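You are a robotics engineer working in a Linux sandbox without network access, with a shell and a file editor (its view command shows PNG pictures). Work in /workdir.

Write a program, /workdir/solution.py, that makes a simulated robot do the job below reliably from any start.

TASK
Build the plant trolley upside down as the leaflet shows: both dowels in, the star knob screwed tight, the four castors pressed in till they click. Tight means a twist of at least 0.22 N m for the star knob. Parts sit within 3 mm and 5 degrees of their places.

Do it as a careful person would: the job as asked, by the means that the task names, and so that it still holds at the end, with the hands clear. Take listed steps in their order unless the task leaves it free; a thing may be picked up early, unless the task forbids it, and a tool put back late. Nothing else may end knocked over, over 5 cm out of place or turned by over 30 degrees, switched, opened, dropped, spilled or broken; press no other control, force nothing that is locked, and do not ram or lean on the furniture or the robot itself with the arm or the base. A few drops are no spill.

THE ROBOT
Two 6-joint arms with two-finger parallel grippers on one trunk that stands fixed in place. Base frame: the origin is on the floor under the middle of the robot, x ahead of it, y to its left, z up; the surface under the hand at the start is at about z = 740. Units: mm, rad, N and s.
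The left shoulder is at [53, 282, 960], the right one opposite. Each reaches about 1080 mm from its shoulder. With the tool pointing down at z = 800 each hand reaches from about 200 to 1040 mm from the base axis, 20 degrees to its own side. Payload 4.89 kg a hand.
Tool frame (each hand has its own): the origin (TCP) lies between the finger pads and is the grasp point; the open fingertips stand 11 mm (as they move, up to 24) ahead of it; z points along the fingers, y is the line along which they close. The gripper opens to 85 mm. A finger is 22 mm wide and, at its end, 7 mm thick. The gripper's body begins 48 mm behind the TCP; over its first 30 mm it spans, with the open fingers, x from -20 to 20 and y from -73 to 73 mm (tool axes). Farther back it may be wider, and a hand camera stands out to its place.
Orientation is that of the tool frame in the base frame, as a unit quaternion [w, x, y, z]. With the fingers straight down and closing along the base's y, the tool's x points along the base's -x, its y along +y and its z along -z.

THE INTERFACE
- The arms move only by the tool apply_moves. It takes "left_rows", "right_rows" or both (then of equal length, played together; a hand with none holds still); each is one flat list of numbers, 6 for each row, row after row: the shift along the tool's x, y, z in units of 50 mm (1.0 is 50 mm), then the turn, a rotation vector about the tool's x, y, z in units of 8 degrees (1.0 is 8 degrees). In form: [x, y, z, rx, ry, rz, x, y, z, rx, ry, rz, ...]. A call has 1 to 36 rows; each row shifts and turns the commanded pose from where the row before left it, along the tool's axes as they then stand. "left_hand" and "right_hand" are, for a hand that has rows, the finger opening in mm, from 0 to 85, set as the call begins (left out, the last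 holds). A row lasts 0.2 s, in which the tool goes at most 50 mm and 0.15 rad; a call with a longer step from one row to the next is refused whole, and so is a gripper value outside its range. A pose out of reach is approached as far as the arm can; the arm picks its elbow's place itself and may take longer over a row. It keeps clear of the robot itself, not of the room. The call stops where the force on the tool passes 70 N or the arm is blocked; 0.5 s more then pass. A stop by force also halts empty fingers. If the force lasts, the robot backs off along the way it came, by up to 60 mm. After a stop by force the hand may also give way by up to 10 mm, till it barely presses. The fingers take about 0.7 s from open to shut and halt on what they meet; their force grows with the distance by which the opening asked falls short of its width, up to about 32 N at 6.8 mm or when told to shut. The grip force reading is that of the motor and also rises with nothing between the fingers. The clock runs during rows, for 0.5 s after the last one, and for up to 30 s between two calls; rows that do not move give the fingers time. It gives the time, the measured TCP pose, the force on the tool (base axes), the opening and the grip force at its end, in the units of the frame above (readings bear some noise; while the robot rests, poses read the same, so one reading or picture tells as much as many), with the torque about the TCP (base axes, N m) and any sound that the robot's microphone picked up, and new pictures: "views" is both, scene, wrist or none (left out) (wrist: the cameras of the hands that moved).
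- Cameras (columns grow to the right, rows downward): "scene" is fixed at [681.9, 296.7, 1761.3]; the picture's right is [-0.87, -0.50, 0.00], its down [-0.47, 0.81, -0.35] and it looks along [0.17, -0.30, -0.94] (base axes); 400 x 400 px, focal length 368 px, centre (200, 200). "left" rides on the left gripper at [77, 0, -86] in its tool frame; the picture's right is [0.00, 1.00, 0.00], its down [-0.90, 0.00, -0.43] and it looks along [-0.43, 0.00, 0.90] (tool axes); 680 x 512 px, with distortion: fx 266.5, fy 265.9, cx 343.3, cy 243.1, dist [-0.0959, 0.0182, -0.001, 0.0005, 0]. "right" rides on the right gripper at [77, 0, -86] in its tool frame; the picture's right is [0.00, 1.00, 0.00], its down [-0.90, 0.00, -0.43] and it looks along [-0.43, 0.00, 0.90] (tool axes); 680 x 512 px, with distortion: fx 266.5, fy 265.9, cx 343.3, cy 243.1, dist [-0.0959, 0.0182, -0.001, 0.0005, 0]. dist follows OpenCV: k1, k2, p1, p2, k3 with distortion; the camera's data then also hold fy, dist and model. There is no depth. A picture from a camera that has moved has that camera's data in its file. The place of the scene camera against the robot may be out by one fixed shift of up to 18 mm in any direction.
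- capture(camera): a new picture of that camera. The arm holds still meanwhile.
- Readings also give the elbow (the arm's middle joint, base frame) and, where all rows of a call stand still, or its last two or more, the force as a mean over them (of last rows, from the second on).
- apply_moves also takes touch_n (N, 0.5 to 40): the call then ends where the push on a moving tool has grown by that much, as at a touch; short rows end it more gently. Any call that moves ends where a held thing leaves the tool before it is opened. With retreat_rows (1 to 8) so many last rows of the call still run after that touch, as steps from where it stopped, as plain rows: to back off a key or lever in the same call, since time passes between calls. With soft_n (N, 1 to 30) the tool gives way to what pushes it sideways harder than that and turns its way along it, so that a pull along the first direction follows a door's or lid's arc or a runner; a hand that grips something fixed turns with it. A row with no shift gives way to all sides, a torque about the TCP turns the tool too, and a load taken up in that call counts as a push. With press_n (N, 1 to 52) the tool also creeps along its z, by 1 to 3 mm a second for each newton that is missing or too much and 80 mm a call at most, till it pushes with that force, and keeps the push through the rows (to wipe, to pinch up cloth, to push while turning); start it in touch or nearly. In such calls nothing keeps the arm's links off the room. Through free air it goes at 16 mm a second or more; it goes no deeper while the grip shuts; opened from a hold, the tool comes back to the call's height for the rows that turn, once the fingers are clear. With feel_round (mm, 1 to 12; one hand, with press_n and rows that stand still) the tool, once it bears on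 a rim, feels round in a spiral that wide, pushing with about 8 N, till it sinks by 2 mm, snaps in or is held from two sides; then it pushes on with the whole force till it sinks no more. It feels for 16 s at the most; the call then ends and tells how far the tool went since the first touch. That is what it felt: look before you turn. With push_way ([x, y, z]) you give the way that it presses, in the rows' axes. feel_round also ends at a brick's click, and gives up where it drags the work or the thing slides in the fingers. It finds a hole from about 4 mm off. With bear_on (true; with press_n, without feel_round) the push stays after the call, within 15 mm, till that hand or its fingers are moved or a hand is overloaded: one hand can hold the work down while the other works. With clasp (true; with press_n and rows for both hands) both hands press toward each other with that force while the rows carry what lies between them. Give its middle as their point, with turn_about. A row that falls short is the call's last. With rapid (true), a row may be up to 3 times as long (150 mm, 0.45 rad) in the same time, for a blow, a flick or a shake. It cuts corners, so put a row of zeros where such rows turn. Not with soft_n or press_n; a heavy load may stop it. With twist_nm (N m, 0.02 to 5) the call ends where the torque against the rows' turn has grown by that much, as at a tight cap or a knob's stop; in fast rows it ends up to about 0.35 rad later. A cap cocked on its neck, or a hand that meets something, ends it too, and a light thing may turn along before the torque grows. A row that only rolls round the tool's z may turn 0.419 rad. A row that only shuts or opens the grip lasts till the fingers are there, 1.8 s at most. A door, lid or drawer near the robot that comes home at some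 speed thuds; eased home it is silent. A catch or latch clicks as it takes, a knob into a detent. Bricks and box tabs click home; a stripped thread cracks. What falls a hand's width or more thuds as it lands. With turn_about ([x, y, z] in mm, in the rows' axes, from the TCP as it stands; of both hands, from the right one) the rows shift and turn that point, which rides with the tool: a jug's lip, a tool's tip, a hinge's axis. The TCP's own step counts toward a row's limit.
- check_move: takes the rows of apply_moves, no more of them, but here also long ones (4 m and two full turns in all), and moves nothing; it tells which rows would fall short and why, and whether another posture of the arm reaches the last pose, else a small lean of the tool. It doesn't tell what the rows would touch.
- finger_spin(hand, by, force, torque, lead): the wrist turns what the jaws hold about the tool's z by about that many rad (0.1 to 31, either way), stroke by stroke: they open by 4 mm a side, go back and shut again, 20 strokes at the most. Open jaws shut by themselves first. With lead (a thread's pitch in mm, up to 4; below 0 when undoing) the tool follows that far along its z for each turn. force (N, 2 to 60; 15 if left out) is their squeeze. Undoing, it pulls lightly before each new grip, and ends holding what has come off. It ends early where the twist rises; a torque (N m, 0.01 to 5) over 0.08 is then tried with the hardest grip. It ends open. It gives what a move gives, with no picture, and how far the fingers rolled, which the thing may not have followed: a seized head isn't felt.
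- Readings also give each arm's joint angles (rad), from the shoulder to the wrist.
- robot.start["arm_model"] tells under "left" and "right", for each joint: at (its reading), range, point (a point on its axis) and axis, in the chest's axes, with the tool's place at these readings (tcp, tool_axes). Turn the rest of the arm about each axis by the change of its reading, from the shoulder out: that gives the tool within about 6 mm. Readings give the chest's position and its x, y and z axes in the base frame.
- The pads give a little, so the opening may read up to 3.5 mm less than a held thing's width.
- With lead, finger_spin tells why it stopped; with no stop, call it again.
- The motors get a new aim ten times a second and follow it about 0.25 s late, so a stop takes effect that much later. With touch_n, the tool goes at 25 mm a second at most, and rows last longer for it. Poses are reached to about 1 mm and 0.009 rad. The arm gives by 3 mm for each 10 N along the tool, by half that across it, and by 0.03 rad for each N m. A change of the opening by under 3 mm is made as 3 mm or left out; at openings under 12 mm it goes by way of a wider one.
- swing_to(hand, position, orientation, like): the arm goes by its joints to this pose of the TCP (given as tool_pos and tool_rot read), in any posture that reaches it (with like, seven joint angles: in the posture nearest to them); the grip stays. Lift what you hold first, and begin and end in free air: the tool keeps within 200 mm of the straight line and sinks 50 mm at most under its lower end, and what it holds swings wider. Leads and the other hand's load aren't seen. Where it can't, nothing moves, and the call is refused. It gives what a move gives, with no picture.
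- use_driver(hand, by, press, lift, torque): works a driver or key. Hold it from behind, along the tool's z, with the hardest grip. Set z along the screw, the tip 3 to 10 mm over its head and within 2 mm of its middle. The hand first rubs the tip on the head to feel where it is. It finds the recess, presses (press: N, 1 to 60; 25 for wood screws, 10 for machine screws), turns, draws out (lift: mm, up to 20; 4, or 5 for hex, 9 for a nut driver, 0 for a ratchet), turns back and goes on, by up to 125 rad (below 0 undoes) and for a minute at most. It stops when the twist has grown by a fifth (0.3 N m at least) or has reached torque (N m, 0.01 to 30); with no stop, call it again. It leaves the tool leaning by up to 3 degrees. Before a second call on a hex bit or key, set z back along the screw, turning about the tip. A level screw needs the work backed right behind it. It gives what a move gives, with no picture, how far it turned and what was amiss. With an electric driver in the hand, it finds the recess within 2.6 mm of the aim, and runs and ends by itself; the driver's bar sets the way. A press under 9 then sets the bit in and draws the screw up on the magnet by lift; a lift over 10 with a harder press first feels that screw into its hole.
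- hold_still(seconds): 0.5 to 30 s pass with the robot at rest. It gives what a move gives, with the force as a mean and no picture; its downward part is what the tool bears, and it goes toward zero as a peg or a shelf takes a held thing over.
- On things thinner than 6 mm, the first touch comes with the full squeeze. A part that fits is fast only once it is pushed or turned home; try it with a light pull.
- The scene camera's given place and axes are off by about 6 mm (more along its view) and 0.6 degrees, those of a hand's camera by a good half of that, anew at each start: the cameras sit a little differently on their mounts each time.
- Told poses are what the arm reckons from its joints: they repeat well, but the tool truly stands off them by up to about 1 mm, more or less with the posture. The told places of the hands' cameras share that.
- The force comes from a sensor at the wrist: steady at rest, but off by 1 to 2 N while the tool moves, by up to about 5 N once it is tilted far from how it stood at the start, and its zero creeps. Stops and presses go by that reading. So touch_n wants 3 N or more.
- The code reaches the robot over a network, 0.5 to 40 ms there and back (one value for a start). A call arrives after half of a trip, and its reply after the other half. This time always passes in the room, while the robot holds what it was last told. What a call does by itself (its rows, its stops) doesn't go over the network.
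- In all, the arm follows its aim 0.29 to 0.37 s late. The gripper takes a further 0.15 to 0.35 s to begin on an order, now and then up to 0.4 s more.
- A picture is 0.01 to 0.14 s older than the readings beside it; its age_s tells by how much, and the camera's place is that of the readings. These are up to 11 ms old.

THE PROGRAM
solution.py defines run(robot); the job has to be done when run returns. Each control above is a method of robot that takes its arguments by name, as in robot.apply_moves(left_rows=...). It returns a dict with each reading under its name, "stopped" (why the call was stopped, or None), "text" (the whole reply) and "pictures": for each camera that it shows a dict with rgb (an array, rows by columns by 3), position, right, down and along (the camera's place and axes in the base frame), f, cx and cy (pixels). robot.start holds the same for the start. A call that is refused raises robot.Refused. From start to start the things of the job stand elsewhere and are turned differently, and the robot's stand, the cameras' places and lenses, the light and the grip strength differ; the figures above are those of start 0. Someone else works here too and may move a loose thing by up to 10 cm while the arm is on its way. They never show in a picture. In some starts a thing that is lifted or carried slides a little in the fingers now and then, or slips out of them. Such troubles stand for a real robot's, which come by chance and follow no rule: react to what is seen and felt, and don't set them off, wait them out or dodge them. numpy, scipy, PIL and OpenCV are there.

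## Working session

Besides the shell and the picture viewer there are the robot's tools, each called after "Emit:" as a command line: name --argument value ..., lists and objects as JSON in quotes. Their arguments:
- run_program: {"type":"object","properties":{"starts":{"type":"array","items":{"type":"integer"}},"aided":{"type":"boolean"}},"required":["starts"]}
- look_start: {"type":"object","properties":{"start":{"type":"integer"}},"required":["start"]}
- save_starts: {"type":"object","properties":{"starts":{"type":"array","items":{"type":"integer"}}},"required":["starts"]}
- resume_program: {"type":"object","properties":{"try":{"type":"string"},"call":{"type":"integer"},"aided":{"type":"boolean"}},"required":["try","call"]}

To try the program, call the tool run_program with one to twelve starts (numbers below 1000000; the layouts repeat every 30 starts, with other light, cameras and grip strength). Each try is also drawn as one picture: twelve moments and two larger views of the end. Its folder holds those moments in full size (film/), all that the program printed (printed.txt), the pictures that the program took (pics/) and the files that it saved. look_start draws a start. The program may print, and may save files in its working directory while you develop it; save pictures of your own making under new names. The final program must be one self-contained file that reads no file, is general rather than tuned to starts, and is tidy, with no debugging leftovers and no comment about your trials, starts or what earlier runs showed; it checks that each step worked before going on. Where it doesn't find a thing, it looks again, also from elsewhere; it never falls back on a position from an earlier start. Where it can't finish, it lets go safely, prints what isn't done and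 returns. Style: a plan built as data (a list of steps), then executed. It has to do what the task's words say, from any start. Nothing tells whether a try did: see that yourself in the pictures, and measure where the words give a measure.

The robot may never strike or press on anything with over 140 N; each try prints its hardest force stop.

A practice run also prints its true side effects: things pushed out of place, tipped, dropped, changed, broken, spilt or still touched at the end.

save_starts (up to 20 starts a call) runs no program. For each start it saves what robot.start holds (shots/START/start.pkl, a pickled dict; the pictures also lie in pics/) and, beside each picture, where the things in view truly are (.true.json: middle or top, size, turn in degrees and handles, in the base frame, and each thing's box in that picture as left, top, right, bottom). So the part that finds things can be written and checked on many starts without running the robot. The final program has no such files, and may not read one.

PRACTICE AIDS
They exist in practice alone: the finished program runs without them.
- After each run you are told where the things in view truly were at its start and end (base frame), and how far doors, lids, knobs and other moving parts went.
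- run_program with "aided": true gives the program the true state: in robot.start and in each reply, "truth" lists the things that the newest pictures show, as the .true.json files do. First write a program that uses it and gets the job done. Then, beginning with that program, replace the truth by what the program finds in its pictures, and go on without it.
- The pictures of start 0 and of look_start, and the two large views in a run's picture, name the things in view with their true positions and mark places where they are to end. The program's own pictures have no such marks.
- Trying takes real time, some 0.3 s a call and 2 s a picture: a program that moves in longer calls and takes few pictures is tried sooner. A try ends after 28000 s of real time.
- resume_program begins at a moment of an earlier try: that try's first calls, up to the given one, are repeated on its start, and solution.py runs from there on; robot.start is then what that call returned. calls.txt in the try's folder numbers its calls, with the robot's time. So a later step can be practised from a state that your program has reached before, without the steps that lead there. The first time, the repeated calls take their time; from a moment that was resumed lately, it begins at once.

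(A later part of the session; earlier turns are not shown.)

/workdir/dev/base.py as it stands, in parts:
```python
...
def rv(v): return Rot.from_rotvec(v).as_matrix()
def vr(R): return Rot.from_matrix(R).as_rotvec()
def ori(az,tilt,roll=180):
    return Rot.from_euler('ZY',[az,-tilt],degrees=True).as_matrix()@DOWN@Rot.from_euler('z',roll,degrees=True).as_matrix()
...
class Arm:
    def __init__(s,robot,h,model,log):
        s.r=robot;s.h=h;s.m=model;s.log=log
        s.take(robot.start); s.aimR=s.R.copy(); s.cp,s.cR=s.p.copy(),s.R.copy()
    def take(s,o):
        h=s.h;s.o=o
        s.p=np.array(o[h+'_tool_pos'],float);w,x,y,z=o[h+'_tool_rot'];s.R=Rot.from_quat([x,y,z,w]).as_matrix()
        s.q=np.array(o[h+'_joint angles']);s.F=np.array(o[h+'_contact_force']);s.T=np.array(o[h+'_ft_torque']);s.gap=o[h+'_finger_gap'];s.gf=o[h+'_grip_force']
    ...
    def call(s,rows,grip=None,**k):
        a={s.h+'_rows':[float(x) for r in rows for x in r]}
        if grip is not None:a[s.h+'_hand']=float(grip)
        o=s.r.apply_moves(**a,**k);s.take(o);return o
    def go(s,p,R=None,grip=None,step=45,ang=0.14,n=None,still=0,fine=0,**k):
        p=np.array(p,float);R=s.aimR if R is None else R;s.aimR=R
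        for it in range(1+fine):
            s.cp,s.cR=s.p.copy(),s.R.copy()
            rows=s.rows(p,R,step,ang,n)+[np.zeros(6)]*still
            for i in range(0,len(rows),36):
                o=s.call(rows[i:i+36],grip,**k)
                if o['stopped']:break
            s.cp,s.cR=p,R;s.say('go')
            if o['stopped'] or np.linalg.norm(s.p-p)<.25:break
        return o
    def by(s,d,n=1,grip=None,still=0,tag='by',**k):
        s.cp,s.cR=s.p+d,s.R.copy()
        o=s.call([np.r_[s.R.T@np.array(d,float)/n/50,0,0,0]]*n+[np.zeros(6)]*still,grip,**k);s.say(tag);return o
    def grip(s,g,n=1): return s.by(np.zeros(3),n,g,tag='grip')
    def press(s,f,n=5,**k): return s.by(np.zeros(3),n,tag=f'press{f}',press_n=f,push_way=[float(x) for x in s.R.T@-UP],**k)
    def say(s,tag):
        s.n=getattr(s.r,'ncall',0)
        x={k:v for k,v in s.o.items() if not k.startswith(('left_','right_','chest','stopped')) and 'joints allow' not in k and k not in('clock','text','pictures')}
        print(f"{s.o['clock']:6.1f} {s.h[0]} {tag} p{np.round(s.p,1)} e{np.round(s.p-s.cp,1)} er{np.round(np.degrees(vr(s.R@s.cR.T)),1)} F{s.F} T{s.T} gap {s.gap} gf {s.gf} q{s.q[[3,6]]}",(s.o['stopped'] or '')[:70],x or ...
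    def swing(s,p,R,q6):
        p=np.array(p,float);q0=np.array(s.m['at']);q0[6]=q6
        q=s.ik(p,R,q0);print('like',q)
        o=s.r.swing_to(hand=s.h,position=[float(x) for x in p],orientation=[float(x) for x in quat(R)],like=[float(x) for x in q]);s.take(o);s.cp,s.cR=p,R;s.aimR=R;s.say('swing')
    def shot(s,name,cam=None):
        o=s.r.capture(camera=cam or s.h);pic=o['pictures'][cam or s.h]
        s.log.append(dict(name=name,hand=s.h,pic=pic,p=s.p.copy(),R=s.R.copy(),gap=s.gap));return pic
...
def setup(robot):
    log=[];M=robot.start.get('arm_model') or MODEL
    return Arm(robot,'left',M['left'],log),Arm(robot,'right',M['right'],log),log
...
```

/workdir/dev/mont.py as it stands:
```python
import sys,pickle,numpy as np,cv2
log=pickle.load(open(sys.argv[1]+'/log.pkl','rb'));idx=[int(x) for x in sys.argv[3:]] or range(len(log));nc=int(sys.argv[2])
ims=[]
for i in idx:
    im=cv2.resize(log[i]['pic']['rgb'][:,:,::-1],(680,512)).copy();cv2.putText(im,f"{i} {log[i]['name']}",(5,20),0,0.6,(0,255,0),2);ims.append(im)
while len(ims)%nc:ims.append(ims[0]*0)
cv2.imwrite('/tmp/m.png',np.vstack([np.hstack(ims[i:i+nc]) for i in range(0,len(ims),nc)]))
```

```bash
cd /workdir && head -42 runs/006_start0/printed.txt | cut -c1-200; sed -n 36,48p runs/006_start0/calls.txt | tr '\n' ';'
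```

```text
like [-0.06  0.62  0.    1.5   2.62  1.2   2.56]
   3.7 l swing p[850.3 249.9 949.8] e[ 0.3 -0.1 -0.2] er[ 0. -0.  0.] F[-0.4 -1.5  0.6] T[ 0.24 -0.04  0.08] gap 85.2 gf 0.0 q[1.5  2.56]  
   5.6 l go p[833.1 234.8 835.4] e[-0.3  0.2  0.4] er[ 0.1  0.1 -0.1] F[-0.2 -0.6  1. ] T[0.16 0.01 0.01] gap 29.7 gf 0.0 q[1.61 2.58]  
   7.0 l go p[833.6 234.2 795.2] e[ 0.2 -0.4  0.2] er[ 0.1  0.1 -0.1] F[ 0.4 -0.3  1.4] T[ 0.16  0.13 -0.05] gap 29.7 gf 0.1 q[1.61 2.58]  
   7.9 l go p[833.5 234.2 794.7] e[ 0.1 -0.4 -0.3] er[-0.3 -0.1  0.5] F[ 0.1 -0.6  1.4] T[ 0.19  0.09 -0.02] gap 29.7 gf 0.1 q[1.61 2.59]  
   8.8 l go p[833.1 235.1 794.8] e[-0.3  0.5 -0.2] er[ 0.1  0.1 -0.1] F[-0.4 -0.9  1.1] T[0.2  0.   0.02] gap 29.7 gf 0.0 q[1.61 2.58]  
  10.2 l grip p[833.2 235.2 794.9] e[0.1 0.1 0.1] er[0. 0. 0.] F[ 0.  -1.   1.3] T[0.21 0.05 0.  ] gap 9.9 gf 31.0 q[1.61 2.58]  
  11.5 l by p[832.5 235.  844.8] e[-0.7 -0.2 -0.1] er[0. 0. 0.] F[-0.7 -0.4 -0.2] T[ 0.1  -0.11 -0.03] gap 9.9 gf 32.1 q[1.61 2.58]  
  13.6 l go p[957.8 -16.2 850.7] e[-0.6 -0.8  0.7] er[ 0.1  0.1 -0.1] F[-0.3 -0.7  1. ] T[ 0.17  0.03 -0.01] gap 9.9 gf 31.6 q[0.69 2.86]  
  14.7 l go p[958.7 -15.3 813.7] e[0.3 0.1 0.7] er[-0.4 -0.2  0. ] F[-0.2 -0.7  0.7] T[0.17 0.02 0.  ] gap 9.9 gf 32.0 q[0.7  2.86]  
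  15.6 l go p[959.1 -15.  811.8] e[ 0.7  0.4 -1.2] er[ 0.1  0.2 -0.1] F[-0.5 -1.5  0.5] T[ 0.22 -0.04  0.08] gap 9.9 gf 31.6 q[0.69 2.85]  
  16.4 l go p[958.2 -16.  813.9] e[-0.2 -0.6  0.9] er[ 0.   0.1 -0.1] F[-0.6 -0.7  0.8] T[ 0.16 -0.03  0.03] gap 9.9 gf 31.5 q[0.7  2.86]  
  18.7 l press6 p[958.  -15.5 803. ] e[ -0.2   0.5 -10.9] er[0. 0. 0.] F[ 0.4 -0.8  0.8] T[ 0.2   0.07 -0.01] gap 9.9 gf 31.7 q[0.7  2.86]  
  20.4 l press20 p[958.6 -15.7 798.1] e[ 0.6 -0.2 -4.9] er[-0.3 -0.8 -0. ] F[-3.6  0.7 17.4] T[ 0.   -0.15 -0.01] gap 9.9 gf 31.8 q[0.7  2.86]  
  22.2 l by p[958.7 -15.7 798.2] e[ 0.1  0.  -5.9] er[-0.   0.3 -0. ] F[-1.5  0.2  9.3] T[ 0.09 -0.01 -0.03] gap 9.9 gf 31.7 q[0.7  2.86]  
  24.1 l by p[958.7 -15.7 798.3] e[ 0.   0.  -2.9] er[ 0.1  0.2 -0. ] F[-0.6 -0.2  5.1] T[ 0.1  -0.04 -0.02] gap 9.9 gf 31.9 q[0.7  2.86]  
  25.8 l press10 p[958.7 -15.7 798.2] e[ 0.   0.  -0.1] er[-0.1 -0.2  0. ] F[-1.7  0.1 10.6] T[ 0.1  -0.01 -0.02] gap 9.9 gf 32.0 q[0.7  2.86]  
  26.6 l by p[958.6 -15.8 798.3] e[-0.1 -0.1 -1.9] er[ 0.2 -0.1 -0. ] F[-0.9 -0.4  7.8] T[ 0.12 -0.02 -0.02] gap 9.9 gf 31.3 q[0.7  2.85]  
  28.5 l grip p[958.6 -15.8 798.3] e[0. 0. 0.] er[0. 0. 0.] F[ 0.2 -1.   0.4] T[0.2  0.02 0.  ] gap 30.3 gf 0.0 q[0.7  2.85]  
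  29.8 l by p[958.8 -15.6 843.7] e[ 0.2  0.2 -4.6] er[0.1 0.5 0.5] F[ 0.6 -0.2  0.1] T[ 0.08  0.06 -0.09] gap 30.3 gf 0.0 q[0.69 2.86]  
  31.9 l go p[894.3 234.9 834.1] e[ 0.9  0.3 -0.9] er[-0.2 -0.1 -0.1] F[-0.5 -0.6  0.5] T[ 0.14 -0.05  0.  ] gap 30.3 gf 0.1 q[1.39 2.58]  
  33.2 l go p[894.2 234.4 795.1] e[ 0.8 -0.2  0.1] er[-0.2  0.  -0.2] F[ 0.4 -0.9  0.4] T[0.16 0.05 0.  ] gap 30.3 gf 0.3 q[1.39 2.58]  
  34.0 l go p[893.2 234.  795.3] e[-0.2 -0.6  0.3] er[ 0.4 -0.2 -0.2] F[-0.1 -0.8  0.1] T[ 0.15 -0.02 -0.01] gap 30.3 gf 0.1 q[1.39 2.58]  
  35.0 l go p[893.4 235.6 795.1] e[-0.   1.   0.1] er[-0.2  0.   0.3] F[ 0.  -0.7  0.1] T[ 0.14 -0.01  0.  ] gap 30.3 gf 0.1 q[1.39 2.59]  
  36.5 l grip p[893.5 235.7 795. ] e[ 0.1  0.1 -0.1] er[0. 0. 0.] F[-0.2 -0.8  0.3] T[ 0.16 -0.01  0.01] gap 9.9 gf 32.3 q[1.39 2.59]  
  37.8 l by p[893.3 235.7 844.6] e[-0.2  0.  -0.4] er[0. 0. 0.] F[-0.4 -0.8  0.2] T[ 0.15 -0.04  0.01] gap 9.9 gf 31.7 q[1.39 2.59]  
  40.1 l go p[960.1 105.9 850.3] e[1.  0.6 0.3] er[0.2 0.1 0.1] F[-0.4 -1.5  0.1] T[ 0.23 -0.06  0.05] gap 9.9 gf 31.4 q[0.96 2.74]  
  42.1 l go p[958.8 103.9 812.6] e[-0.3 -1.4 -0.4] er[0.2 0.1 0.1] F[-0.5 -0.8  0.7] T[ 0.18 -0.03  0.04] gap 9.9 gf 31.5 q[0.96 2.74]  
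  42.9 l go p[959.3 105.6 812.7] e[ 0.2  0.3 -0.3] er[-0.4 -0.2 -0.4] F[-0.6 -0.5  0.6] T[ 0.15 -0.06  0.03] gap 9.9 gf 31.7 q[0.97 2.73]  
  43.8 l go p[959.3 105.4 812.7] e[ 0.2  0.1 -0.3] er[0.2 0.1 0.1] F[ 0.  -1.5  0.7] T[0.27 0.01 0.07] gap 9.9 gf 31.5 q[0.96 2.74]  
  46.1 l press6 p[958.5 105.4 800.7] e[ -0.8   0.  -12. ] er[0. 0. 0.] F[-1.5 -0.9  0.9] T[ 0.18 -0.12  0.08] gap 9.9 gf 31.9 q[0.97 2.74]  
  47.8 l press20 p[958.9 104.6 797.4] e[ 0.4 -0.8 -3.3] er[-0.5 -0.6 -0.2] F[-5.  -1.6 16.4] T[-0.05 -0.12 -0.03] gap 9.9 gf 31.7 q[0.97 2.74]  
  49.6 l by p[959.1 104.8 797.5] e[ 0.2  0.2 -5.9] er[ 0.3  0.5 -0.1] F[-2.4 -2.   8.6] T[-0.03 -0.03 -0.03] gap 9.9 gf 31.3 q[0.96 2.73]  
  51.5 l by p[959.2 104.7 797.6] e[ 0.1 -0.1 -2.9] er[0.3 0.2 0.2] F[-0.8 -0.4  3.7] T[ 0.09 -0.04  0.01] gap 9.9 gf 32.3 q[0.96 2.73]  
  53.2 l press10 p[959.1 104.7 797.5] e[-0.1  0.  -0.1] er[-0.2 -0.3 -0.1] F[-2.   0.2  9.9] T[ 0.04 -0.02 -0.02] gap 9.9 gf 31.8 q[0.96 2.73]  
  54.0 l by p[959.2 104.6 797.6] e[ 0.1 -0.1 -1.9] er[ 0.1  0.2 -0. ] F[-0.8 -0.5  6.5] T[ 0.07 -0.04 -0.03] gap 9.9 gf 32.2 q[0.96 2.73]  
  55.7 l grip p[959.1 104.7 797.6] e[-0.1  0.1  0. ] er[0. 0. 0.] F[-0.3 -0.3  0.5] T[ 0.1  -0.02 -0.02] gap 30.3 gf 0.0 q[0.96 2.73]  
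  57.0 l by p[958.9 104.5 843.6] e[-0.2 -0.2 -4. ] er[0. 0. 0.] F[ 0.3 -0.4  0.6] T[ 0.13  0.05 -0.08] gap 30.3 gf 0.0 q[0.96 2.73]  
  58.7 l go p[891.3 273.4 874.9] e[ 11.3 -28.6  -5.1] er[ 1.1  2.5 -5.7] F[ 0.1 -0.9 -0.6] T[ 0.14 -0.11  0.04] gap 58.5 gf 0.0 q[1.54 3.06]  {'left hand out of reach, approached as far as the arm can
  59.7 l go p[889.6 284.8 859.2] e[  4.  -17.2  29.5] er[ 1.3  1.5 -4.6] F[-0.2 -0.7 -0.2] T[ 0.15 -0.08  0.07] gap 58.5 gf 0.0 q[1.56 3.06]  {'left hand out of reach, approached as far as the arm can
  61.0 l go p[887.7 296.4 824.8] e[ 2.1 -5.6 35.1] er[ 1.7  0.8 -3.7] F[-0.1 -0.3 -0.3] T[ 0.08 -0.09  0.  ] gap 58.5 gf 0.0 q[1.57 3.06]  {'left hand out of reach, approached as far as the arm can': 
  62.1 l go p[886.7 299.6 813.6] e[ 1.1 -2.4 23.9] er[ 1.8  0.8 -3.2] F[ 0.3 -0.6  0. ] T[ 0.13 -0.01  0.03] gap 58.5 gf 0.0 q[1.57 3.06]  {'left hand out of reach, approached as far as the arm can': 
36 54.0 s apply_moves;37 55.7 s apply_moves;38 57.0 s apply_moves;39 57.1 s capture;40 58.7 s apply_moves;41 58.8 s capture;42 59.7 s apply_moves;43 59.7 s capture;44 61.0 s apply_moves;45 62.1 s apply_moves;46 63.0 s apply_moves;47 63.0 s capture;48 64.7 s apply_moves;
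```

```bash
cd /workdir && python3 - <<'E'
s=open('dev/base.py').read()
a=s.index("    def go(s,");b=s.index("    def by(")
s=s[:a]+'''    def go(s,p,R=None,grip=None,step=45,ang=0.14,n=None,still=0,fine=0,**k):
        p=np.array(p,float);R=s.aimR if R is None else R;s.aimR=R
        if s.lost: s.cp,s.cR=s.p.copy(),s.R.copy();s.lost=False
        for it in range(1+fine):
            if it: s.cp=p+.7*(s.p-p);s.cR=rv(.7*vr(s.R@R.T))@R
            rows=s.rows(p,R,step,ang,n)+[np.zeros(6)]*(2 if fine else still)
            for i in range(0,len(rows),36):
                o=s.call(rows[i:i+36],grip,**k)
                if o['stopped']:s.lost=True;break
            s.cp,s.cR=p,R;s.say('go')
            if o['stopped'] or np.linalg.norm(s.p-p)<.35 and np.linalg.norm(vr(s.R@R.T))<.004:break
        return o
    def hold(s,t):
        s.take(s.r.hold_still(seconds=t));s.say('hold')
'''+s[b:]
s=s.replace("s.cp,s.cR=s.p+d,s.R.copy()","s.cp,s.cR=s.p+d,s.R.copy();s.lost=True").replace("s.aimR=s.R.copy(); s.cp","s.aimR=s.R.copy(); s.lost=False; s.cp").replace("s.aimR=R;s.say('swing')","s.aimR=R;s.lost=False;s.say('swing')")
s=s.replace("x or '')","str(x or '')[:150])")
open('dev/base.py','w').write(s)
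E
cat > dev/e4.py <<'E'
def run(robot):
    L,Rr,log=setup(robot)
    try:
        R=ori(-9,50);c=np.array([935-40,302,767.5]);g=c-R@[-11,0,21.5]
        L.go([880,302,880],R,grip=62);L.hold(.5);L.hold(.5);L.hold(1);L.shot('batt')
        L.go(g+40*UP);L.hold(.5);L.hold(.5);L.shot('pre')
        L.go(g,step=15,fine=3);L.shot('at')
        L.grip(0);L.shot('shut')
        L.by(60*UP,4);L.shot('held')
        R=ori(-90,50);c=np.array([965,80,772.5]);t=c-R@[-11,0,21.5]
        L.go(t+[-45,40,60],R);L.hold(.5);L.hold(.5);L.shot('side')
        L.go(t+[0,0,45]);L.hold(.5);L.shot('hov')
        L.go(t+[0,0,31],step=15,fine=3);L.shot('hov2')
    finally:
        pickle.dump(log,open('log.pkl','wb'))
E
cat dev/base.py dev/e4.py > solution.py
```

```text
(no output)
```

Emit:
resume_program --try "runs/006_start0" --call 38

```text
start 0: the program ran to its end; ended at 87 s after 30 calls; force stops 0; side effects: tro lower is still touched; picture: runs/007_start0/film.png
truly, at the start (base frame, mm): lower batten middle [935.0, 302.0, 774.0], turned 0.0 degrees; upper batten middle [935.0, 388.0, 774.0], turned 0.0 degrees; locating dowel middle [840.0, 230.0, 768.0], turned -90.0 degrees; locating dowel middle [900.0, 230.0, 768.0], turned -90.0 degrees; star knob middle [850.0, -130.0, 766.0], turned 0.0 degrees; stem castor middle [845.0, -224.0, 790.0], turned -90.0 degrees; stem castor middle [845.0, -309.0, 790.0], turned -90.0 degrees; stem castor middle [925.0, -224.0, 790.0], turned -90.0 degrees; stem castor middle [925.0, -309.0, 790.0], turned -90.0 degrees; seat cover middle [962.0, -519.0, 798.0], its own corners [[832.0, -636.0, 799.0], [1080.0, -641.0, 799.0], [1087.0, -409.0, 799.0], [839.0, -404.0, 799.0]], 100% lying open; stool seat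 board middle [960.0, -520.0, 789.0], turned 0.0 degrees; trolley deck middle [965.0, 40.0, 776.0], turned -90.0 degrees
truly, at the end (base frame, mm): lower batten middle [965.0, 39.0, 810.0], turned -89.0 degrees; upper batten middle [935.0, 388.0, 774.0], turned 0.0 degrees; locating dowel middle [965.0, -20.0, 773.0], turned -89.0 degrees; locating dowel middle [965.0, 100.0, 773.0], turned -88.0 degrees; star knob middle [850.0, -130.0, 766.0], turned 0.0 degrees; stem castor middle [845.0, -224.0, 790.0], turned -90.0 degrees; stem castor middle [845.0, -309.0, 790.0], turned -90.0 degrees; stem castor middle [925.0, -224.0, 790.0], turned -90.0 degrees; stem castor middle [925.0, -309.0, 790.0], turned -90.0 degrees; trolley deck middle [965.0, 40.0, 776.0], turned -90.0 degrees; trolley kit board middle [965.0, 40.0, 756.0], turned -90.0 degrees; trolley leaflet middle [1254.0, 88.0, 873.0], turned -90.0 degrees; seat cover middle [962.0, -519.0, 798.0], its own corners [[832.0, -636.0, 799.0], [1080.0, -641.0, 799.0], [1087.0, -409.0, 799.0], [839.0, -404.0, 799.0]], 100% lying open; stool seat board middle [960.0, -520.0, 789.0], turned 0.0 degrees
l go p[884.3 303.6 830.4] e[-1.4  0.1  0.7] er[0.  0.1 0.3] F[ 0.4 -0.9  0.2] T[0.15 0.01 0.05] gap 62.4 gf 0.0 q[1.6 3. ]  
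  64.5 l hold p[884.3 303.6 830.2] e[-1.4  0.1  0.5] er[0.  0.1 0.3] F[ 0.4 -0.7  0. ] T[ 0.14 -0.01  0.03] gap 62.4 gf 0.0 q[1.6 3. ]  
  65.5 l hold p[884.3 303.6 830.2] e[-1.4  0.1  0.5] er[0.  0.1 0.3] F[ 0.4 -0.8 -0.1] T[ 0.15 -0.03  0.04] gap 62.4 gf 0.1 q[1.6 3. ]  
  67.3 l go p[885.1 303.8 790.3] e[-0.6  0.3  0.6] er[0.  0.1 0.3] F[ 0.2 -0.1  0.1] T[ 0.08 -0.01 -0.05] gap 62.4 gf 0.1 q[1.58 3.  ]  
  68.5 l go p[884.9 303.7 789.5] e[-0.8  0.2 -0.2] er[0.  0.1 0.3] F[ 0.4 -0.2  0.1] T[ 0.09 -0.01 -0.03] gap 62.4 gf 0.2 q[1.58 3.  ]  
  69.8 l go p[885.5 303.1 790.5] e[-0.2 -0.4  0.8] er[ 0.   0.1 -0.2] F[ 0.3 -0.3 -0.2] T[ 0.08 -0.06 -0.03] gap 62.4 gf 0.1 q[1.58 2.99]  
  71.1 l go p[885.6 303.  789.5] e[-0.1 -0.5 -0.2] er[ 0.   0.1 -0.2] F[0.7 0.  0.6] T[ 0.08  0.06 -0.06] gap 62.4 gf 0.0 q[1.58 2.99]  
  73.2 l grip p[885.5 303.3 789.9] e[-0.1  0.3  0.4] er[-0.1 -0.   0.2] F[ 1.7 -1.6  3.6] T[0.19 0.08 0.12] gap 39.9 gf 31.9 q[1.58 2.99]  
  74.8 l by p[885.8 303.8 849.6] e[ 0.3  0.5 -0.3] er[0.1 0.1 0.1] F[ 0.3 -0.7 -1.6] T[ 0.16 -0.03  0.02] gap 39.9 gf 31.6 q[1.6  2.99]  
  77.7 l go p[920.  129.4 854.1] e[ 0.   0.  -0.6] er[-0.1 -0.3 -0.1] F[-0.5 -1.   0.3] T[ 0.33 -0.04  0.  ] gap 39.9 gf 32.3 q[0.77 1.51]  
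  78.7 l hold p[920.1 129.8 854.2] e[ 0.1  0.4 -0.5] er[-0.1 -0.3 -0.1] F[-0.5 -1.1  0.7] T[ 0.38 -0.03  0.  ] gap 39.9 gf 31.5 q[0.77 1.51]  
  79.8 l hold p[920.1 129.7 854.2] e[ 0.1  0.3 -0.5] er[-0.1 -0.3 -0.1] F[-0.5 -0.8  0.6] T[ 0.35 -0.03 -0.01] gap 39.9 gf 31.8 q[0.77 1.51]  
  81.0 l go p[965.7  89.2 839.2] e[ 0.7 -0.2 -0.5] er[-0.1 -0.3 -0.1] F[-0.7  0.1  0.7] T[ 0.26 -0.05  0.02] gap 39.9 gf 31.5 q[0.31 1.59]  
  82.0 l hold p[965.7  89.7 839.5] e[ 0.7  0.3 -0.2] er[-0.1 -0.3 -0.1] F[-0.6 -0.1  0.3] T[ 0.25 -0.04  0.01] gap 39.9 gf 32.2 q[0.31 1.59]  
  83.4 l go p[965.8  89.5 826.2] e[0.8 0.1 0.5] er[-0.1 -0.3 -0.1] F[ 0.3 -0.1  0.6] T[ 0.29  0.05 -0.08] gap 39.9 gf 31.1 q[0.32 1.59]  
  84.6 l go p[964.8  88.9 825.7] e[-0.2 -0.5 -0. ] er[ 0.2  0.3 -0.1] F[-0.2  0.   0.1] T[ 0.24 -0.01 -0.02] gap 39.9 gf 31.3 q[0.3  1.59]  
  85.9 l go p[965.7  89.5 825.2] e[ 0.7  0.1 -0.5] er[-0.1  0.  -0.1] F[-0.3  0.  -0.4] T[ 0.18 -0.01 -0.01] gap 39.9 gf 31.4 q[0.3  1.59]  
  87.2 l go p[964.2  89.8 826. ] e[-0.8  0.4  0.3] er[-0.1  0.1  0.4] F[-0.3 -0.5  0.7] T[ 0.34 -0.01 -0.02] gap 39.9 gf 31.6 q[0.35 1.6 ]
```

```bash
cd /workdir && python3 dev/mont.py runs/007_start0 3 1 3 4 5 6 7; python3 - <<'E'
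import pickle,numpy as np
np.set_printoptions(precision=2,suppress=True)
for e in pickle.load(open('/workdir/runs/007_start0/log.pkl','rb')):print(e['name'],e['p'],e['pic']['position'],(e['pic']['position']-e['p'])@e['R'],e['pic']['along']@e['R']*10,e['pic']['right']*10)
E
```

```text
batt [879.5 302.1 880.1] [862.4 304.  993.4] [ 75.66   0.69 -86.07] [-4.3  -0.01  9.03] [-1.51 -9.89 -0.01]
pre [884.3 303.6 830.2] [867.9 305.9 943.3] [ 75.91   0.19 -85.46] [-4.31 -0.02  9.03] [-1.51 -9.89 -0.02]
at [885.6 303.  789.5] [868.9 305.7 902.6] [ 75.68   0.02 -85.73] [-4.31 -0.02  9.02] [-1.59 -9.87 -0.01]
shut [885.5 303.3 789.9] [868.8 306.1 903.2] [ 75.91   0.04 -85.8 ] [-4.31 -0.02  9.02] [-1.56 -9.88  0.  ]
held [885.8 303.8 849.6] [869.1 306.1 962.9] [ 75.72   0.34 -85.95] [-4.3  -0.01  9.03] [-1.56 -9.88 -0.01]
side [920.1 129.7 854.2] [918.9 146.5 967.4] [ 76.1    0.6  -85.47] [-4.32 -0.01  9.02] [-10.     0.01  -0.07]
hov [965.7  89.7 839.5] [964.7 106.2 952.7] [ 76.3    0.4  -85.24] [-4.32 -0.01  9.02] [-10.     0.01  -0.06]
hov2 [964.2  89.8 826. ] [963.9 106.2 939.1] [ 76.28   0.38 -85.1 ] [-4.32 -0.01  9.02] [-10.    -0.08   0.01]
```

View /tmp/m.png

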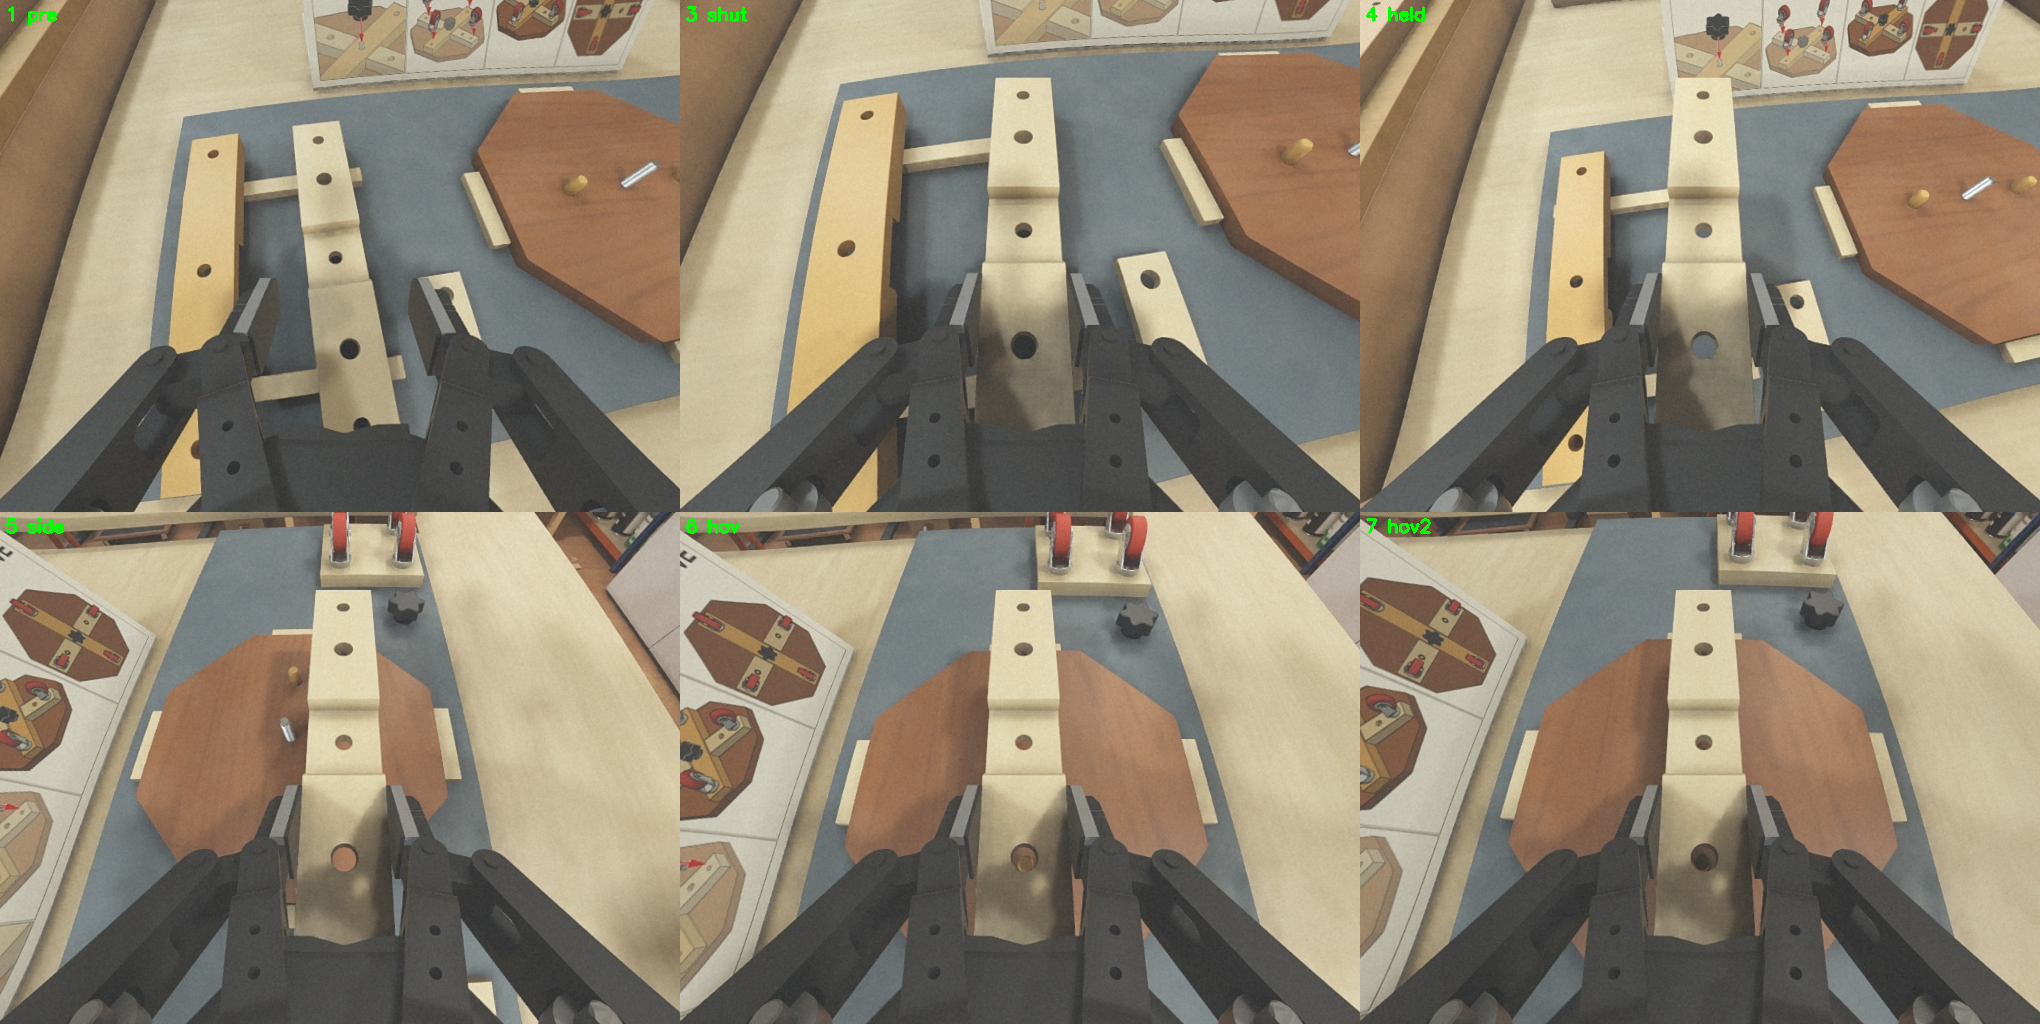

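```bash
cd /workdir && cat > dev/e5.py <<'E'
def run(robot):
    L,Rr,log=setup(robot)
    try:
        L.go([930,100,860],ori(-35,35),still=2);p0=L.p.copy();R0=L.R.copy()
        def rep(t):print(t,np.round(L.p-p0,1),np.round(np.degrees(vr(R0.T@L.R)),2),L.q*100)
        for k in range(10):
            L.call([np.r_[L.R.T@[0.2,0,0]/50,0,0,0],np.zeros(6)]);rep('x')
            if k%2:L.shot('x')
        for k in range(4):
            L.call([np.zeros(6),np.zeros(6)]);rep('0')
        for k in range(10):
            L.call([np.r_[0,0,0,0,0,0.12/8],np.zeros(6)]);rep('rz')
            if k%2:L.shot('r')
        for k in range(8):
            L.call([np.r_[0,0,0,0,0.12/8,0],np.zeros(6)]);rep('ry')
    finally:
        pickle.dump(log,open('log.pkl','wb'))
E
cat dev/base.py dev/e5.py > solution.py
```

```text
(no output)
```

Emit:
resume_program --try "runs/006_start0" --call 38

```text
start 0: the program ran to its end; ended at 93 s after 43 calls; force stops 0; side effects: none; picture: runs/008_start0/film.png
truly, at the start (base frame, mm): lower batten middle [935.0, 302.0, 774.0], turned 0.0 degrees; upper batten middle [935.0, 388.0, 774.0], turned 0.0 degrees; locating dowel middle [840.0, 230.0, 768.0], turned -90.0 degrees; locating dowel middle [900.0, 230.0, 768.0], turned -90.0 degrees; star knob middle [850.0, -130.0, 766.0], turned 0.0 degrees; stem castor middle [845.0, -224.0, 790.0], turned -90.0 degrees; stem castor middle [845.0, -309.0, 790.0], turned -90.0 degrees; stem castor middle [925.0, -224.0, 790.0], turned -90.0 degrees; stem castor middle [925.0, -309.0, 790.0], turned -90.0 degrees; seat cover middle [962.0, -519.0, 798.0], its own corners [[832.0, -636.0, 799.0], [1080.0, -641.0, 799.0], [1087.0, -409.0, 799.0], [839.0, -404.0,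 799.0]], 100% lying open; stool seat board middle [960.0, -520.0, 789.0], turned 0.0 degrees; trolley deck middle [965.0, 40.0, 776.0], turned -90.0 degrees
truly, at the end (base frame, mm): lower batten middle [935.0, 302.0, 774.0], turned 0.0 degrees; upper batten middle [935.0, 388.0, 774.0], turned 0.0 degrees; locating dowel middle [965.0, -20.0, 773.0], turned -89.0 degrees; locating dowel middle [965.0, 100.0, 773.0], turned -88.0 degrees; star knob middle [850.0, -130.0, 766.0], turned 0.0 degrees; stem castor middle [845.0, -224.0, 790.0], turned -90.0 degrees; stem castor middle [845.0, -309.0, 790.0], turned -90.0 degrees; stem castor middle [925.0, -224.0, 790.0], turned -90.0 degrees; stem castor middle [925.0, -309.0, 790.0], turned -90.0 degrees; trolley deck middle [965.0, 40.0, 776.0], turned -90.0 degrees; trolley kit board middle [965.0, 40.0, 756.0], turned -90.0 degrees; trolley leaflet middle [1254.0, 88.0, 873.0], turned -90.0 degrees; seat cover middle [962.0, -519.0, 798.0], its own corners [[832.0, -636.0, 799.0], [1080.0, -641.0, 799.0], [1087.0, -409.0, 799.0], [839.0, -404.0, 799.0]], 100% lying open; stool seat board middle [960.0, -520.0, 789.0], turned 0.0 degrees
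[ 13.8  98.4   0.  108.9 263.2 131.1 274.9]
x [ 0.   0.  -0.2] [0. 0. 0.] [ 13.8  98.4   0.  108.9 263.2 131.1 274.9]
x [ 0.   0.  -0.2] [0. 0. 0.] [ 13.8  98.4   0.  108.9 263.2 131.1 274.9]
x [ 0.5 -0.7 -0.3] [0. 0. 0.] [ 14.   98.6   0.  108.6 263.  131.1 275.1]
x [ 0.5 -0.7 -0.3] [0. 0. 0.] [ 14.   98.6   0.  108.6 263.  131.1 275.1]
x [ 0.5 -0.7 -0.3] [0. 0. 0.] [ 14.   98.6   0.  108.6 263.  131.1 275.1]
x [ 1.4 -0.2 -0.2] [0. 0. 0.] [ 13.8  98.8   0.  108.2 262.8 131.1 274.9]
x [ 1.3 -0.2 -0.3] [0. 0. 0.] [ 13.8  98.8   0.  108.2 262.8 131.1 274.9]
x [ 1.3 -0.2 -0.3] [0. 0. 0.] [ 13.8  98.8   0.  108.2 262.8 131.1 274.9]
x [ 1.3 -0.2 -0.3] [0. 0. 0.] [ 13.8  98.8   0.  108.2 262.8 131.1 274.9]
0 [ 1.3 -0.2 -0.3] [0. 0. 0.] [ 13.8  98.8   0.  108.2 262.8 131.1 274.9]
0 [ 1.3 -0.2 -0.3] [0. 0. 0.] [ 13.8  98.8   0.  108.2 262.8 131.1 274.9]
0 [ 1.3 -0.2 -0.3] [0. 0. 0.] [ 13.8  98.8   0.  108.2 262.8 131.1 274.9]
0 [ 1.3 -0.2 -0.3] [0. 0. 0.] [ 13.8  98.8   0.  108.2 262.8 131.1 274.9]
rz [ 1.3 -0.2 -0.3] [0. 0. 0.] [ 13.8  98.8   0.  108.2 262.8 131.1 274.9]
rz [ 1.3 -0.2 -0.3] [0. 0. 0.] [ 13.8  98.8   0.  108.2 262.8 131.1 274.9]
rz [ 1.3 -0.2 -0.3] [-0.29 -0.05  0.44] [ 13.8  99.    0.  108.  262.5 130.6 274. ]
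rz [ 1.3 -0.2 -0.2] [-0.29 -0.05  0.44] [ 13.8  98.8   0.  108.2 262.5 130.6 274. ]
rz [ 1.3 -0.2 -0.2] [-0.29 -0.05  0.44] [ 13.8  98.8   0.  108.2 262.5 130.6 274. ]
rz [ 1.3 -0.2 -0.2] [-0.29 -0.05  0.44] [ 13.8  99.    0.  108.2 262.5 130.6 274. ]
rz [ 1.3 -0.2 -0.2] [-0.29 -0.05  0.44] [ 13.8  98.8   0.  108.2 262.5 130.6 274. ]
rz [ 1.3 -0.2 -0.2] [-0.2   0.11  1.11] [ 13.8  98.8   0.  108.4 263.2 130.6 273. ]
rz [ 1.3 -0.2 -0.3] [-0.2   0.11  1.11] [ 13.8  98.8   0.  108.4 263.2 130.6 273. ]
rz [ 1.3 -0.2 -0.2] [-0.2   0.11  1.11] [ 13.8  98.8   0.  108.4 263.2 130.6 273. ]
ry [ 1.3 -0.2 -0.2] [-0.2   0.11  1.11] [ 13.8  98.8   0.  108.4 263.2 130.6 273. ]
ry [ 1.3 -0.2 -0.2] [-0.2   0.11  1.11] [ 13.8  98.8   0.  108.4 263.2 130.6 273. ]
ry [ 1.3 -0.2 -0.2] [-0.2   0.11  1.11] [ 13.8  98.8   0.  108.4 263.2 130.6 273. ]
ry [ 1.3 -0.2 -0.2] [-0.2   0.11  1.11] [ 13.8  98.8   0.  108.4 263.2 130.6 273. ]
ry [ 1.3 -0.2 -0.2] [-0.2   0.11  1.11] [ 13.8  98.8   0.  108.4 263.2 130.6 273. ]
ry [ 1.1 -0.2 -0.4] [-0.18  0.69  1.27] [ 13.6  98.8   0.  109.3 264.8 130.6 273. ]
ry [ 1.1 -0.2 -0.4] [-0.05  0.67  1.2 ] [ 13.6  98.8   0.  109.3 264.8 130.6 273. ]
ry [ 1.1 -0.2 -0.4] [-0.05  0.67  1.2 ] [ 13.6  98.8   0.  109.3 264.8 130.6 273. ]
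```

```bash
cd /workdir && cat runs/008_start0/printed.txt | head -20
```

```text
  58.3 l go p[930.4 100.6 860.5] e[0.4 0.6 0.5] er[0.1 0.  0.4] F[ 0.1 -1.   0.4] T[ 0.19  0.02 -0.02] gap 30.3 gf 0.0 q[1.09 2.75]  
x [ 0.   0.1 -0.2] [0. 0. 0.] [ 13.8  98.4   0.  108.9 263.2 131.1 274.9]
x [ 0.   0.  -0.2] [0. 0. 0.] [ 13.8  98.4   0.  108.9 263.2 131.1 274.9]
x [ 0.   0.  -0.2] [0. 0. 0.] [ 13.8  98.4   0.  108.9 263.2 131.1 274.9]
x [ 0.5 -0.7 -0.3] [0. 0. 0.] [ 14.   98.6   0.  108.6 263.  131.1 275.1]
x [ 0.5 -0.7 -0.3] [0. 0. 0.] [ 14.   98.6   0.  108.6 263.  131.1 275.1]
x [ 0.5 -0.7 -0.3] [0. 0. 0.] [ 14.   98.6   0.  108.6 263.  131.1 275.1]
x [ 1.4 -0.2 -0.2] [0. 0. 0.] [ 13.8  98.8   0.  108.2 262.8 131.1 274.9]
x [ 1.3 -0.2 -0.3] [0. 0. 0.] [ 13.8  98.8   0.  108.2 262.8 131.1 274.9]
x [ 1.3 -0.2 -0.3] [0. 0. 0.] [ 13.8  98.8   0.  108.2 262.8 131.1 274.9]
x [ 1.3 -0.2 -0.3] [0. 0. 0.] [ 13.8  98.8   0.  108.2 262.8 131.1 274.9]
0 [ 1.3 -0.2 -0.3] [0. 0. 0.] [ 13.8  98.8   0.  108.2 262.8 131.1 274.9]
0 [ 1.3 -0.2 -0.3] [0. 0. 0.] [ 13.8  98.8   0.  108.2 262.8 131.1 274.9]
0 [ 1.3 -0.2 -0.3] [0. 0. 0.] [ 13.8  98.8   0.  108.2 262.8 131.1 274.9]
0 [ 1.3 -0.2 -0.3] [0. 0. 0.] [ 13.8  98.8   0.  108.2 262.8 131.1 274.9]
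rz [ 1.3 -0.2 -0.3] [0. 0. 0.] [ 13.8  98.8   0.  108.2 262.8 131.1 274.9]
rz [ 1.3 -0.2 -0.3] [0. 0. 0.] [ 13.8  98.8   0.  108.2 262.8 131.1 274.9]
rz [ 1.3 -0.2 -0.3] [-0.29 -0.05  0.44] [ 13.8  99.    0.  108.  262.5 130.6 274. ]
rz [ 1.3 -0.2 -0.2] [-0.29 -0.05  0.44] [ 13.8  98.8   0.  108.2 262.5 130.6 274. ]
rz [ 1.3 -0.2 -0.2] [-0.29 -0.05  0.44] [ 13.8  98.8   0.  108.2 262.5 130.6 274. ]
```

```bash
cd /workdir && tail -3 runs/007_start0/calls.txt; cat > dev/e6.py <<'E'
def run(robot):
    L,Rr,log=setup(robot)
    try:
        for k in range(6):
            L.by(-6*UP,3,still=2)
            if L.F[2]>6:break
        L.shot('down')
        L.press(15,5);L.shot('pressed')
        L.by(6*UP);L.grip(56)
        L.by(70*UP,4);L.shot('after')
        L.go([900,330,900],ori(-20,40))
        R=ori(0,35);c=np.array([935-40,388,767.5]);g=c-R@[-11,0,21.5]
        L.go(g+40*UP,R,grip=58);L.shot('pre')
        L.go(g,step=15,still=2)
        L.grip(0);L.shot('shut')
        L.by(60*UP,4);L.shot('held')
        L.go([800,280,1020],ori(-15,35))
        R=ori(0,35)
        L.swing([820,150,1020],R,-2.9);L.shot('swung')
        c=np.array([965-40,40,772.5]);t=c-R@[-11,0,21.5]
        L.go(t+[0,45,60],R);L.shot('side')
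        L.go(t+[0,0,45]);L.shot('hov')
        L.go(t+[0,0,24],step=15,still=2);L.shot('hov2')
        for k in range(6):
            L.by(-5*UP,3,still=2)
            if L.F[2]>6:break
        L.shot('down')
    finally:
        pickle.dump(log,open('log.pkl','wb'))
E
cat dev/base.py dev/e6.py > solution.py
```

```text
66 85.9 s apply_moves
67 87.2 s apply_moves
68 87.2 s capture
```

Emit:
resume_program --try "runs/007_start0" --call 67

```text
start 0: the program crashed; ended at 114 s after 23 calls; force stops 0; side effects: tro upper is still touched; picture: runs/009_start0/film.png
truly, at the start (base frame, mm): lower batten middle [935.0, 302.0, 774.0], turned 0.0 degrees; upper batten middle [935.0, 388.0, 774.0], turned 0.0 degrees; locating dowel middle [840.0, 230.0, 768.0], turned -90.0 degrees; locating dowel middle [900.0, 230.0, 768.0], turned -90.0 degrees; star knob middle [850.0, -130.0, 766.0], turned 0.0 degrees; stem castor middle [845.0, -224.0, 790.0], turned -90.0 degrees; stem castor middle [845.0, -309.0, 790.0], turned -90.0 degrees; stem castor middle [925.0, -224.0, 790.0], turned -90.0 degrees; stem castor middle [925.0, -309.0, 790.0], turned -90.0 degrees; seat cover middle [962.0, -519.0, 798.0], its own corners [[832.0, -636.0, 799.0], [1080.0, -641.0, 799.0], [1087.0, -409.0, 799.0], [839.0, -404.0, 799.0]], 100% lying open; stool seat board middle [960.0, -520.0, 789.0], turned 0.0 degrees; trolley deck middle [965.0, 40.0, 776.0], turned -90.0 degrees
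truly, at the end (base frame, mm): lower batten middle [965.0, 39.0, 779.0], turned -90.0 degrees; upper batten middle [842.0, 269.0, 1001.0], turned -15.0 degrees; locating dowel middle [965.0, 100.0, 773.0], turned -88.0 degrees; star knob middle [850.0, -130.0, 766.0], turned 0.0 degrees; stem castor middle [845.0, -224.0, 790.0], turned -90.0 degrees; stem castor middle [845.0, -309.0, 790.0], turned -90.0 degrees; stem castor middle [925.0, -224.0, 790.0], turned -90.0 degrees; stem castor middle [925.0, -309.0, 790.0], turned -90.0 degrees; trolley deck middle [965.0, 40.0, 776.0], turned -90.0 degrees; seat cover middle [962.0, -519.0, 798.0], its own corners [[832.0, -636.0, 799.0], [1080.0, -641.0, 799.0], [1087.0, -409.0, 799.0], [839.0, -404.0, 799.0]], 100% lying open; stool seat board middle [960.0, -520.0, 789.0], turned 0.0 degrees; trolley kit board middle [965.0, 40.0, 756.0], turned -90.0 degrees
-0.1  0.2] er[0. 0. 0.] F[-0.9 -0.2  1.2] T[ 0.38 -0.08  0.07] gap 39.9 gf 31.6 q[0.34 1.6 ]  
  97.2 l by p[964.4  89.4 795. ] e[0.  0.1 4.5] er[-0.1 -0.   0.1] F[-2.  -2.1  9.9] T[0.33 0.08 0.  ] gap 39.9 gf 31.7 q[0.34 1.6 ]  
  99.0 l press15 p[964.5  89.4 794.9] e[ 0.1  0.  -0.1] er[-0.2 -0.  -0.1] F[-5.6  0.6 15.5] T[0.18 0.12 0.03] gap 39.9 gf 31.2 q[0.34 1.6 ]  
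  99.9 l by p[964.9  89.4 794.9] e[ 0.4  0.  -6. ] er[ 0.2 -0.1 -0.3] F[ 0.4 -1.4  4.9] T[-0.05  0.03  0.08] gap 39.9 gf 31.1 q[0.33 1.59]  
 102.0 l grip p[964.9  89.4 794.9] e[0. 0. 0.] er[0. 0. 0.] F[-0.2 -0.9  1.6] T[ 0.32 -0.04 -0.03] gap 56.4 gf 0.0 q[0.33 1.59]  
 103.5 l by p[964.4  88.8 862.2] e[-0.5 -0.6 -2.7] er[0. 0. 0.] F[-0.8 -0.4  1.6] T[ 0.31 -0.06  0.01] gap 56.4 gf 0.1 q[0.31 1.59]  
 106.0 l go p[899.4 329.7 901.9] e[-0.6 -0.3  1.9] er[ 0.2 -0.   0.2] F[ 0.1 -0.4  0.3] T[ 0.11  0.   -0.04] gap 56.4 gf 0.1 q[1.48 2.76]  
 107.3 l go p[891.  387.8 834.2] e[-0.7 -0.2  2.8] er[ 0.3 -0.   0.1] F[ 1.1 -0.7  0.3] T[0.14 0.11 0.02] gap 59.1 gf 0.1 q[1.5  3.02]  
 109.0 l go p[891.1 387.8 794. ] e[-0.6 -0.2  2.6] er[0.4 0.1 0.1] F[ 0.6 -0.1 -0.4] T[0.06 0.   0.  ] gap 59.1 gf 0.1 q[1.5  3.02]  
 110.5 l grip p[891.  387.9 794. ] e[-0.1  0.1  0. ] er[0. 0. 0.] F[0.2 0.1 0.2] T[ 0.04 -0.06  0.02] gap 39.9 gf 32.1 q[1.5  3.02]  
 112.0 l by p[890.9 387.6 853.6] e[-0.1 -0.3 -0.4] er[-0.   0.1  0. ] F[-0.4 -0.8 -1.6] T[ 0.15 -0.11 -0.01] gap 39.9 gf 32.0 q[1.5  3.02]  
 113.7 l go p[ 799.6  281.1 1019.5] e[-0.4  1.1 -0.5] er[-0.3 -0.1 -0.2] F[-0.4 -1.2 -1.4] T[ 0.19 -0.05  0.06] gap 39.9 gf 32.2 q[1.65 2.88]  
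like [ 0.21  0.55  0.    1.44  2.59  1.69 -2.97]
Traceback (most recent call last):
  File "solution.py", line 97, in run
    L.swing([820,150,1020],R,-2.9);L.shot('swung')
    ~~~~~~~^^^^^^^^^^^^^^^^^^^^^^^
  File "solution.py", line 70, in swing
    o=s.r.swing_to(hand=s.h,position=[float(x) for x in p],orientation=[float(x) for x in quat(R)],like=[float(x) for x in q]);s.take(o);s.cp,s.cR=p,R;s.aimR=R;s.lost=False;s.say('swing')
Refused: it found no way there; nothing moved
```

```bash
cd /workdir && cat runs/009_start0/printed.txt | head -14; python3 dev/mont.py runs/009_start0 3 1 2 3 6 7 10
```

```text
  88.8 l by p[964.1  89.3 820. ] e[-0.2 -0.4 -0.1] er[0. 0. 0.] F[-0.9 -0.8  0.1] T[ 0.3  -0.08  0.05] gap 39.9 gf 31.7 q[0.35 1.6 ]  
  90.5 l by p[964.2  89.4 814.3] e[0.1 0.1 0.3] er[0. 0. 0.] F[ 0.5 -0.7  0.2] T[ 0.34  0.05 -0.09] gap 39.9 gf 31.6 q[0.35 1.6 ]  
  92.2 l by p[963.9  89.4 807.9] e[-0.3  0.  -0.4] er[0. 0. 0.] F[-0.2 -0.5  0.1] T[ 0.3  -0.02 -0.02] gap 39.9 gf 31.2 q[0.35 1.6 ]  
  93.9 l by p[964.2  89.4 802.3] e[0.3 0.  0.4] er[0. 0. 0.] F[-0.9 -0.5  0.4] T[ 0.35 -0.05  0.07] gap 39.9 gf 31.4 q[0.35 1.6 ]  
  95.5 l by p[964.4  89.3 796.5] e[ 0.2 -0.1  0.2] er[0. 0. 0.] F[-0.9 -0.2  1.2] T[ 0.38 -0.08  0.07] gap 39.9 gf 31.6 q[0.34 1.6 ]  
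  97.2 l by p[964.4  89.4 795. ] e[0.  0.1 4.5] er[-0.1 -0.   0.1] F[-2.  -2.1  9.9] T[0.33 0.08 0.  ] gap 39.9 gf 31.7 q[0.34 1.6 ]  
  99.0 l press15 p[964.5  89.4 794.9] e[ 0.1  0.  -0.1] er[-0.2 -0.  -0.1] F[-5.6  0.6 15.5] T[0.18 0.12 0.03] gap 39.9 gf 31.2 q[0.34 1.6 ]  
  99.9 l by p[964.9  89.4 794.9] e[ 0.4  0.  -6. ] er[ 0.2 -0.1 -0.3] F[ 0.4 -1.4  4.9] T[-0.05  0.03  0.08] gap 39.9 gf 31.1 q[0.33 1.59]  
 102.0 l grip p[964.9  89.4 794.9] e[0. 0. 0.] er[0. 0. 0.] F[-0.2 -0.9  1.6] T[ 0.32 -0.04 -0.03] gap 56.4 gf 0.0 q[0.33 1.59]  
 103.5 l by p[964.4  88.8 862.2] e[-0.5 -0.6 -2.7] er[0. 0. 0.] F[-0.8 -0.4  1.6] T[ 0.31 -0.06  0.01] gap 56.4 gf 0.1 q[0.31 1.59]  
 106.0 l go p[899.4 329.7 901.9] e[-0.6 -0.3  1.9] er[ 0.2 -0.   0.2] F[ 0.1 -0.4  0.3] T[ 0.11  0.   -0.04] gap 56.4 gf 0.1 q[1.48 2.76]  
 107.3 l go p[891.  387.8 834.2] e[-0.7 -0.2  2.8] er[ 0.3 -0.   0.1] F[ 1.1 -0.7  0.3] T[0.14 0.11 0.02] gap 59.1 gf 0.1 q[1.5  3.02]  
 109.0 l go p[891.1 387.8 794. ] e[-0.6 -0.2  2.6] er[0.4 0.1 0.1] F[ 0.6 -0.1 -0.4] T[0.06 0.   0.  ] gap 59.1 gf 0.1 q[1.5  3.02]  
 110.5 l grip p[891.  387.9 794. ] e[-0.1  0.1  0. ] er[0. 0. 0.] F[0.2 0.1 0.2] T[ 0.04 -0.06  0.02] gap 39.9 gf 32.1 q[1.5  3.02]  Traceback (most recent call last):
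  File "/workdir/dev/mont.py", line 5, in <module>
    im=cv2.resize(log[i]['pic']['rgb'][:,:,::-1],(680,512)).copy();cv2.putText(im,f"{i} {log[i]['name']}",(5,20),0,0.6,(0,255,0),2);ims.append(im)
                  ~~~^^^
IndexError: list index out of range
```

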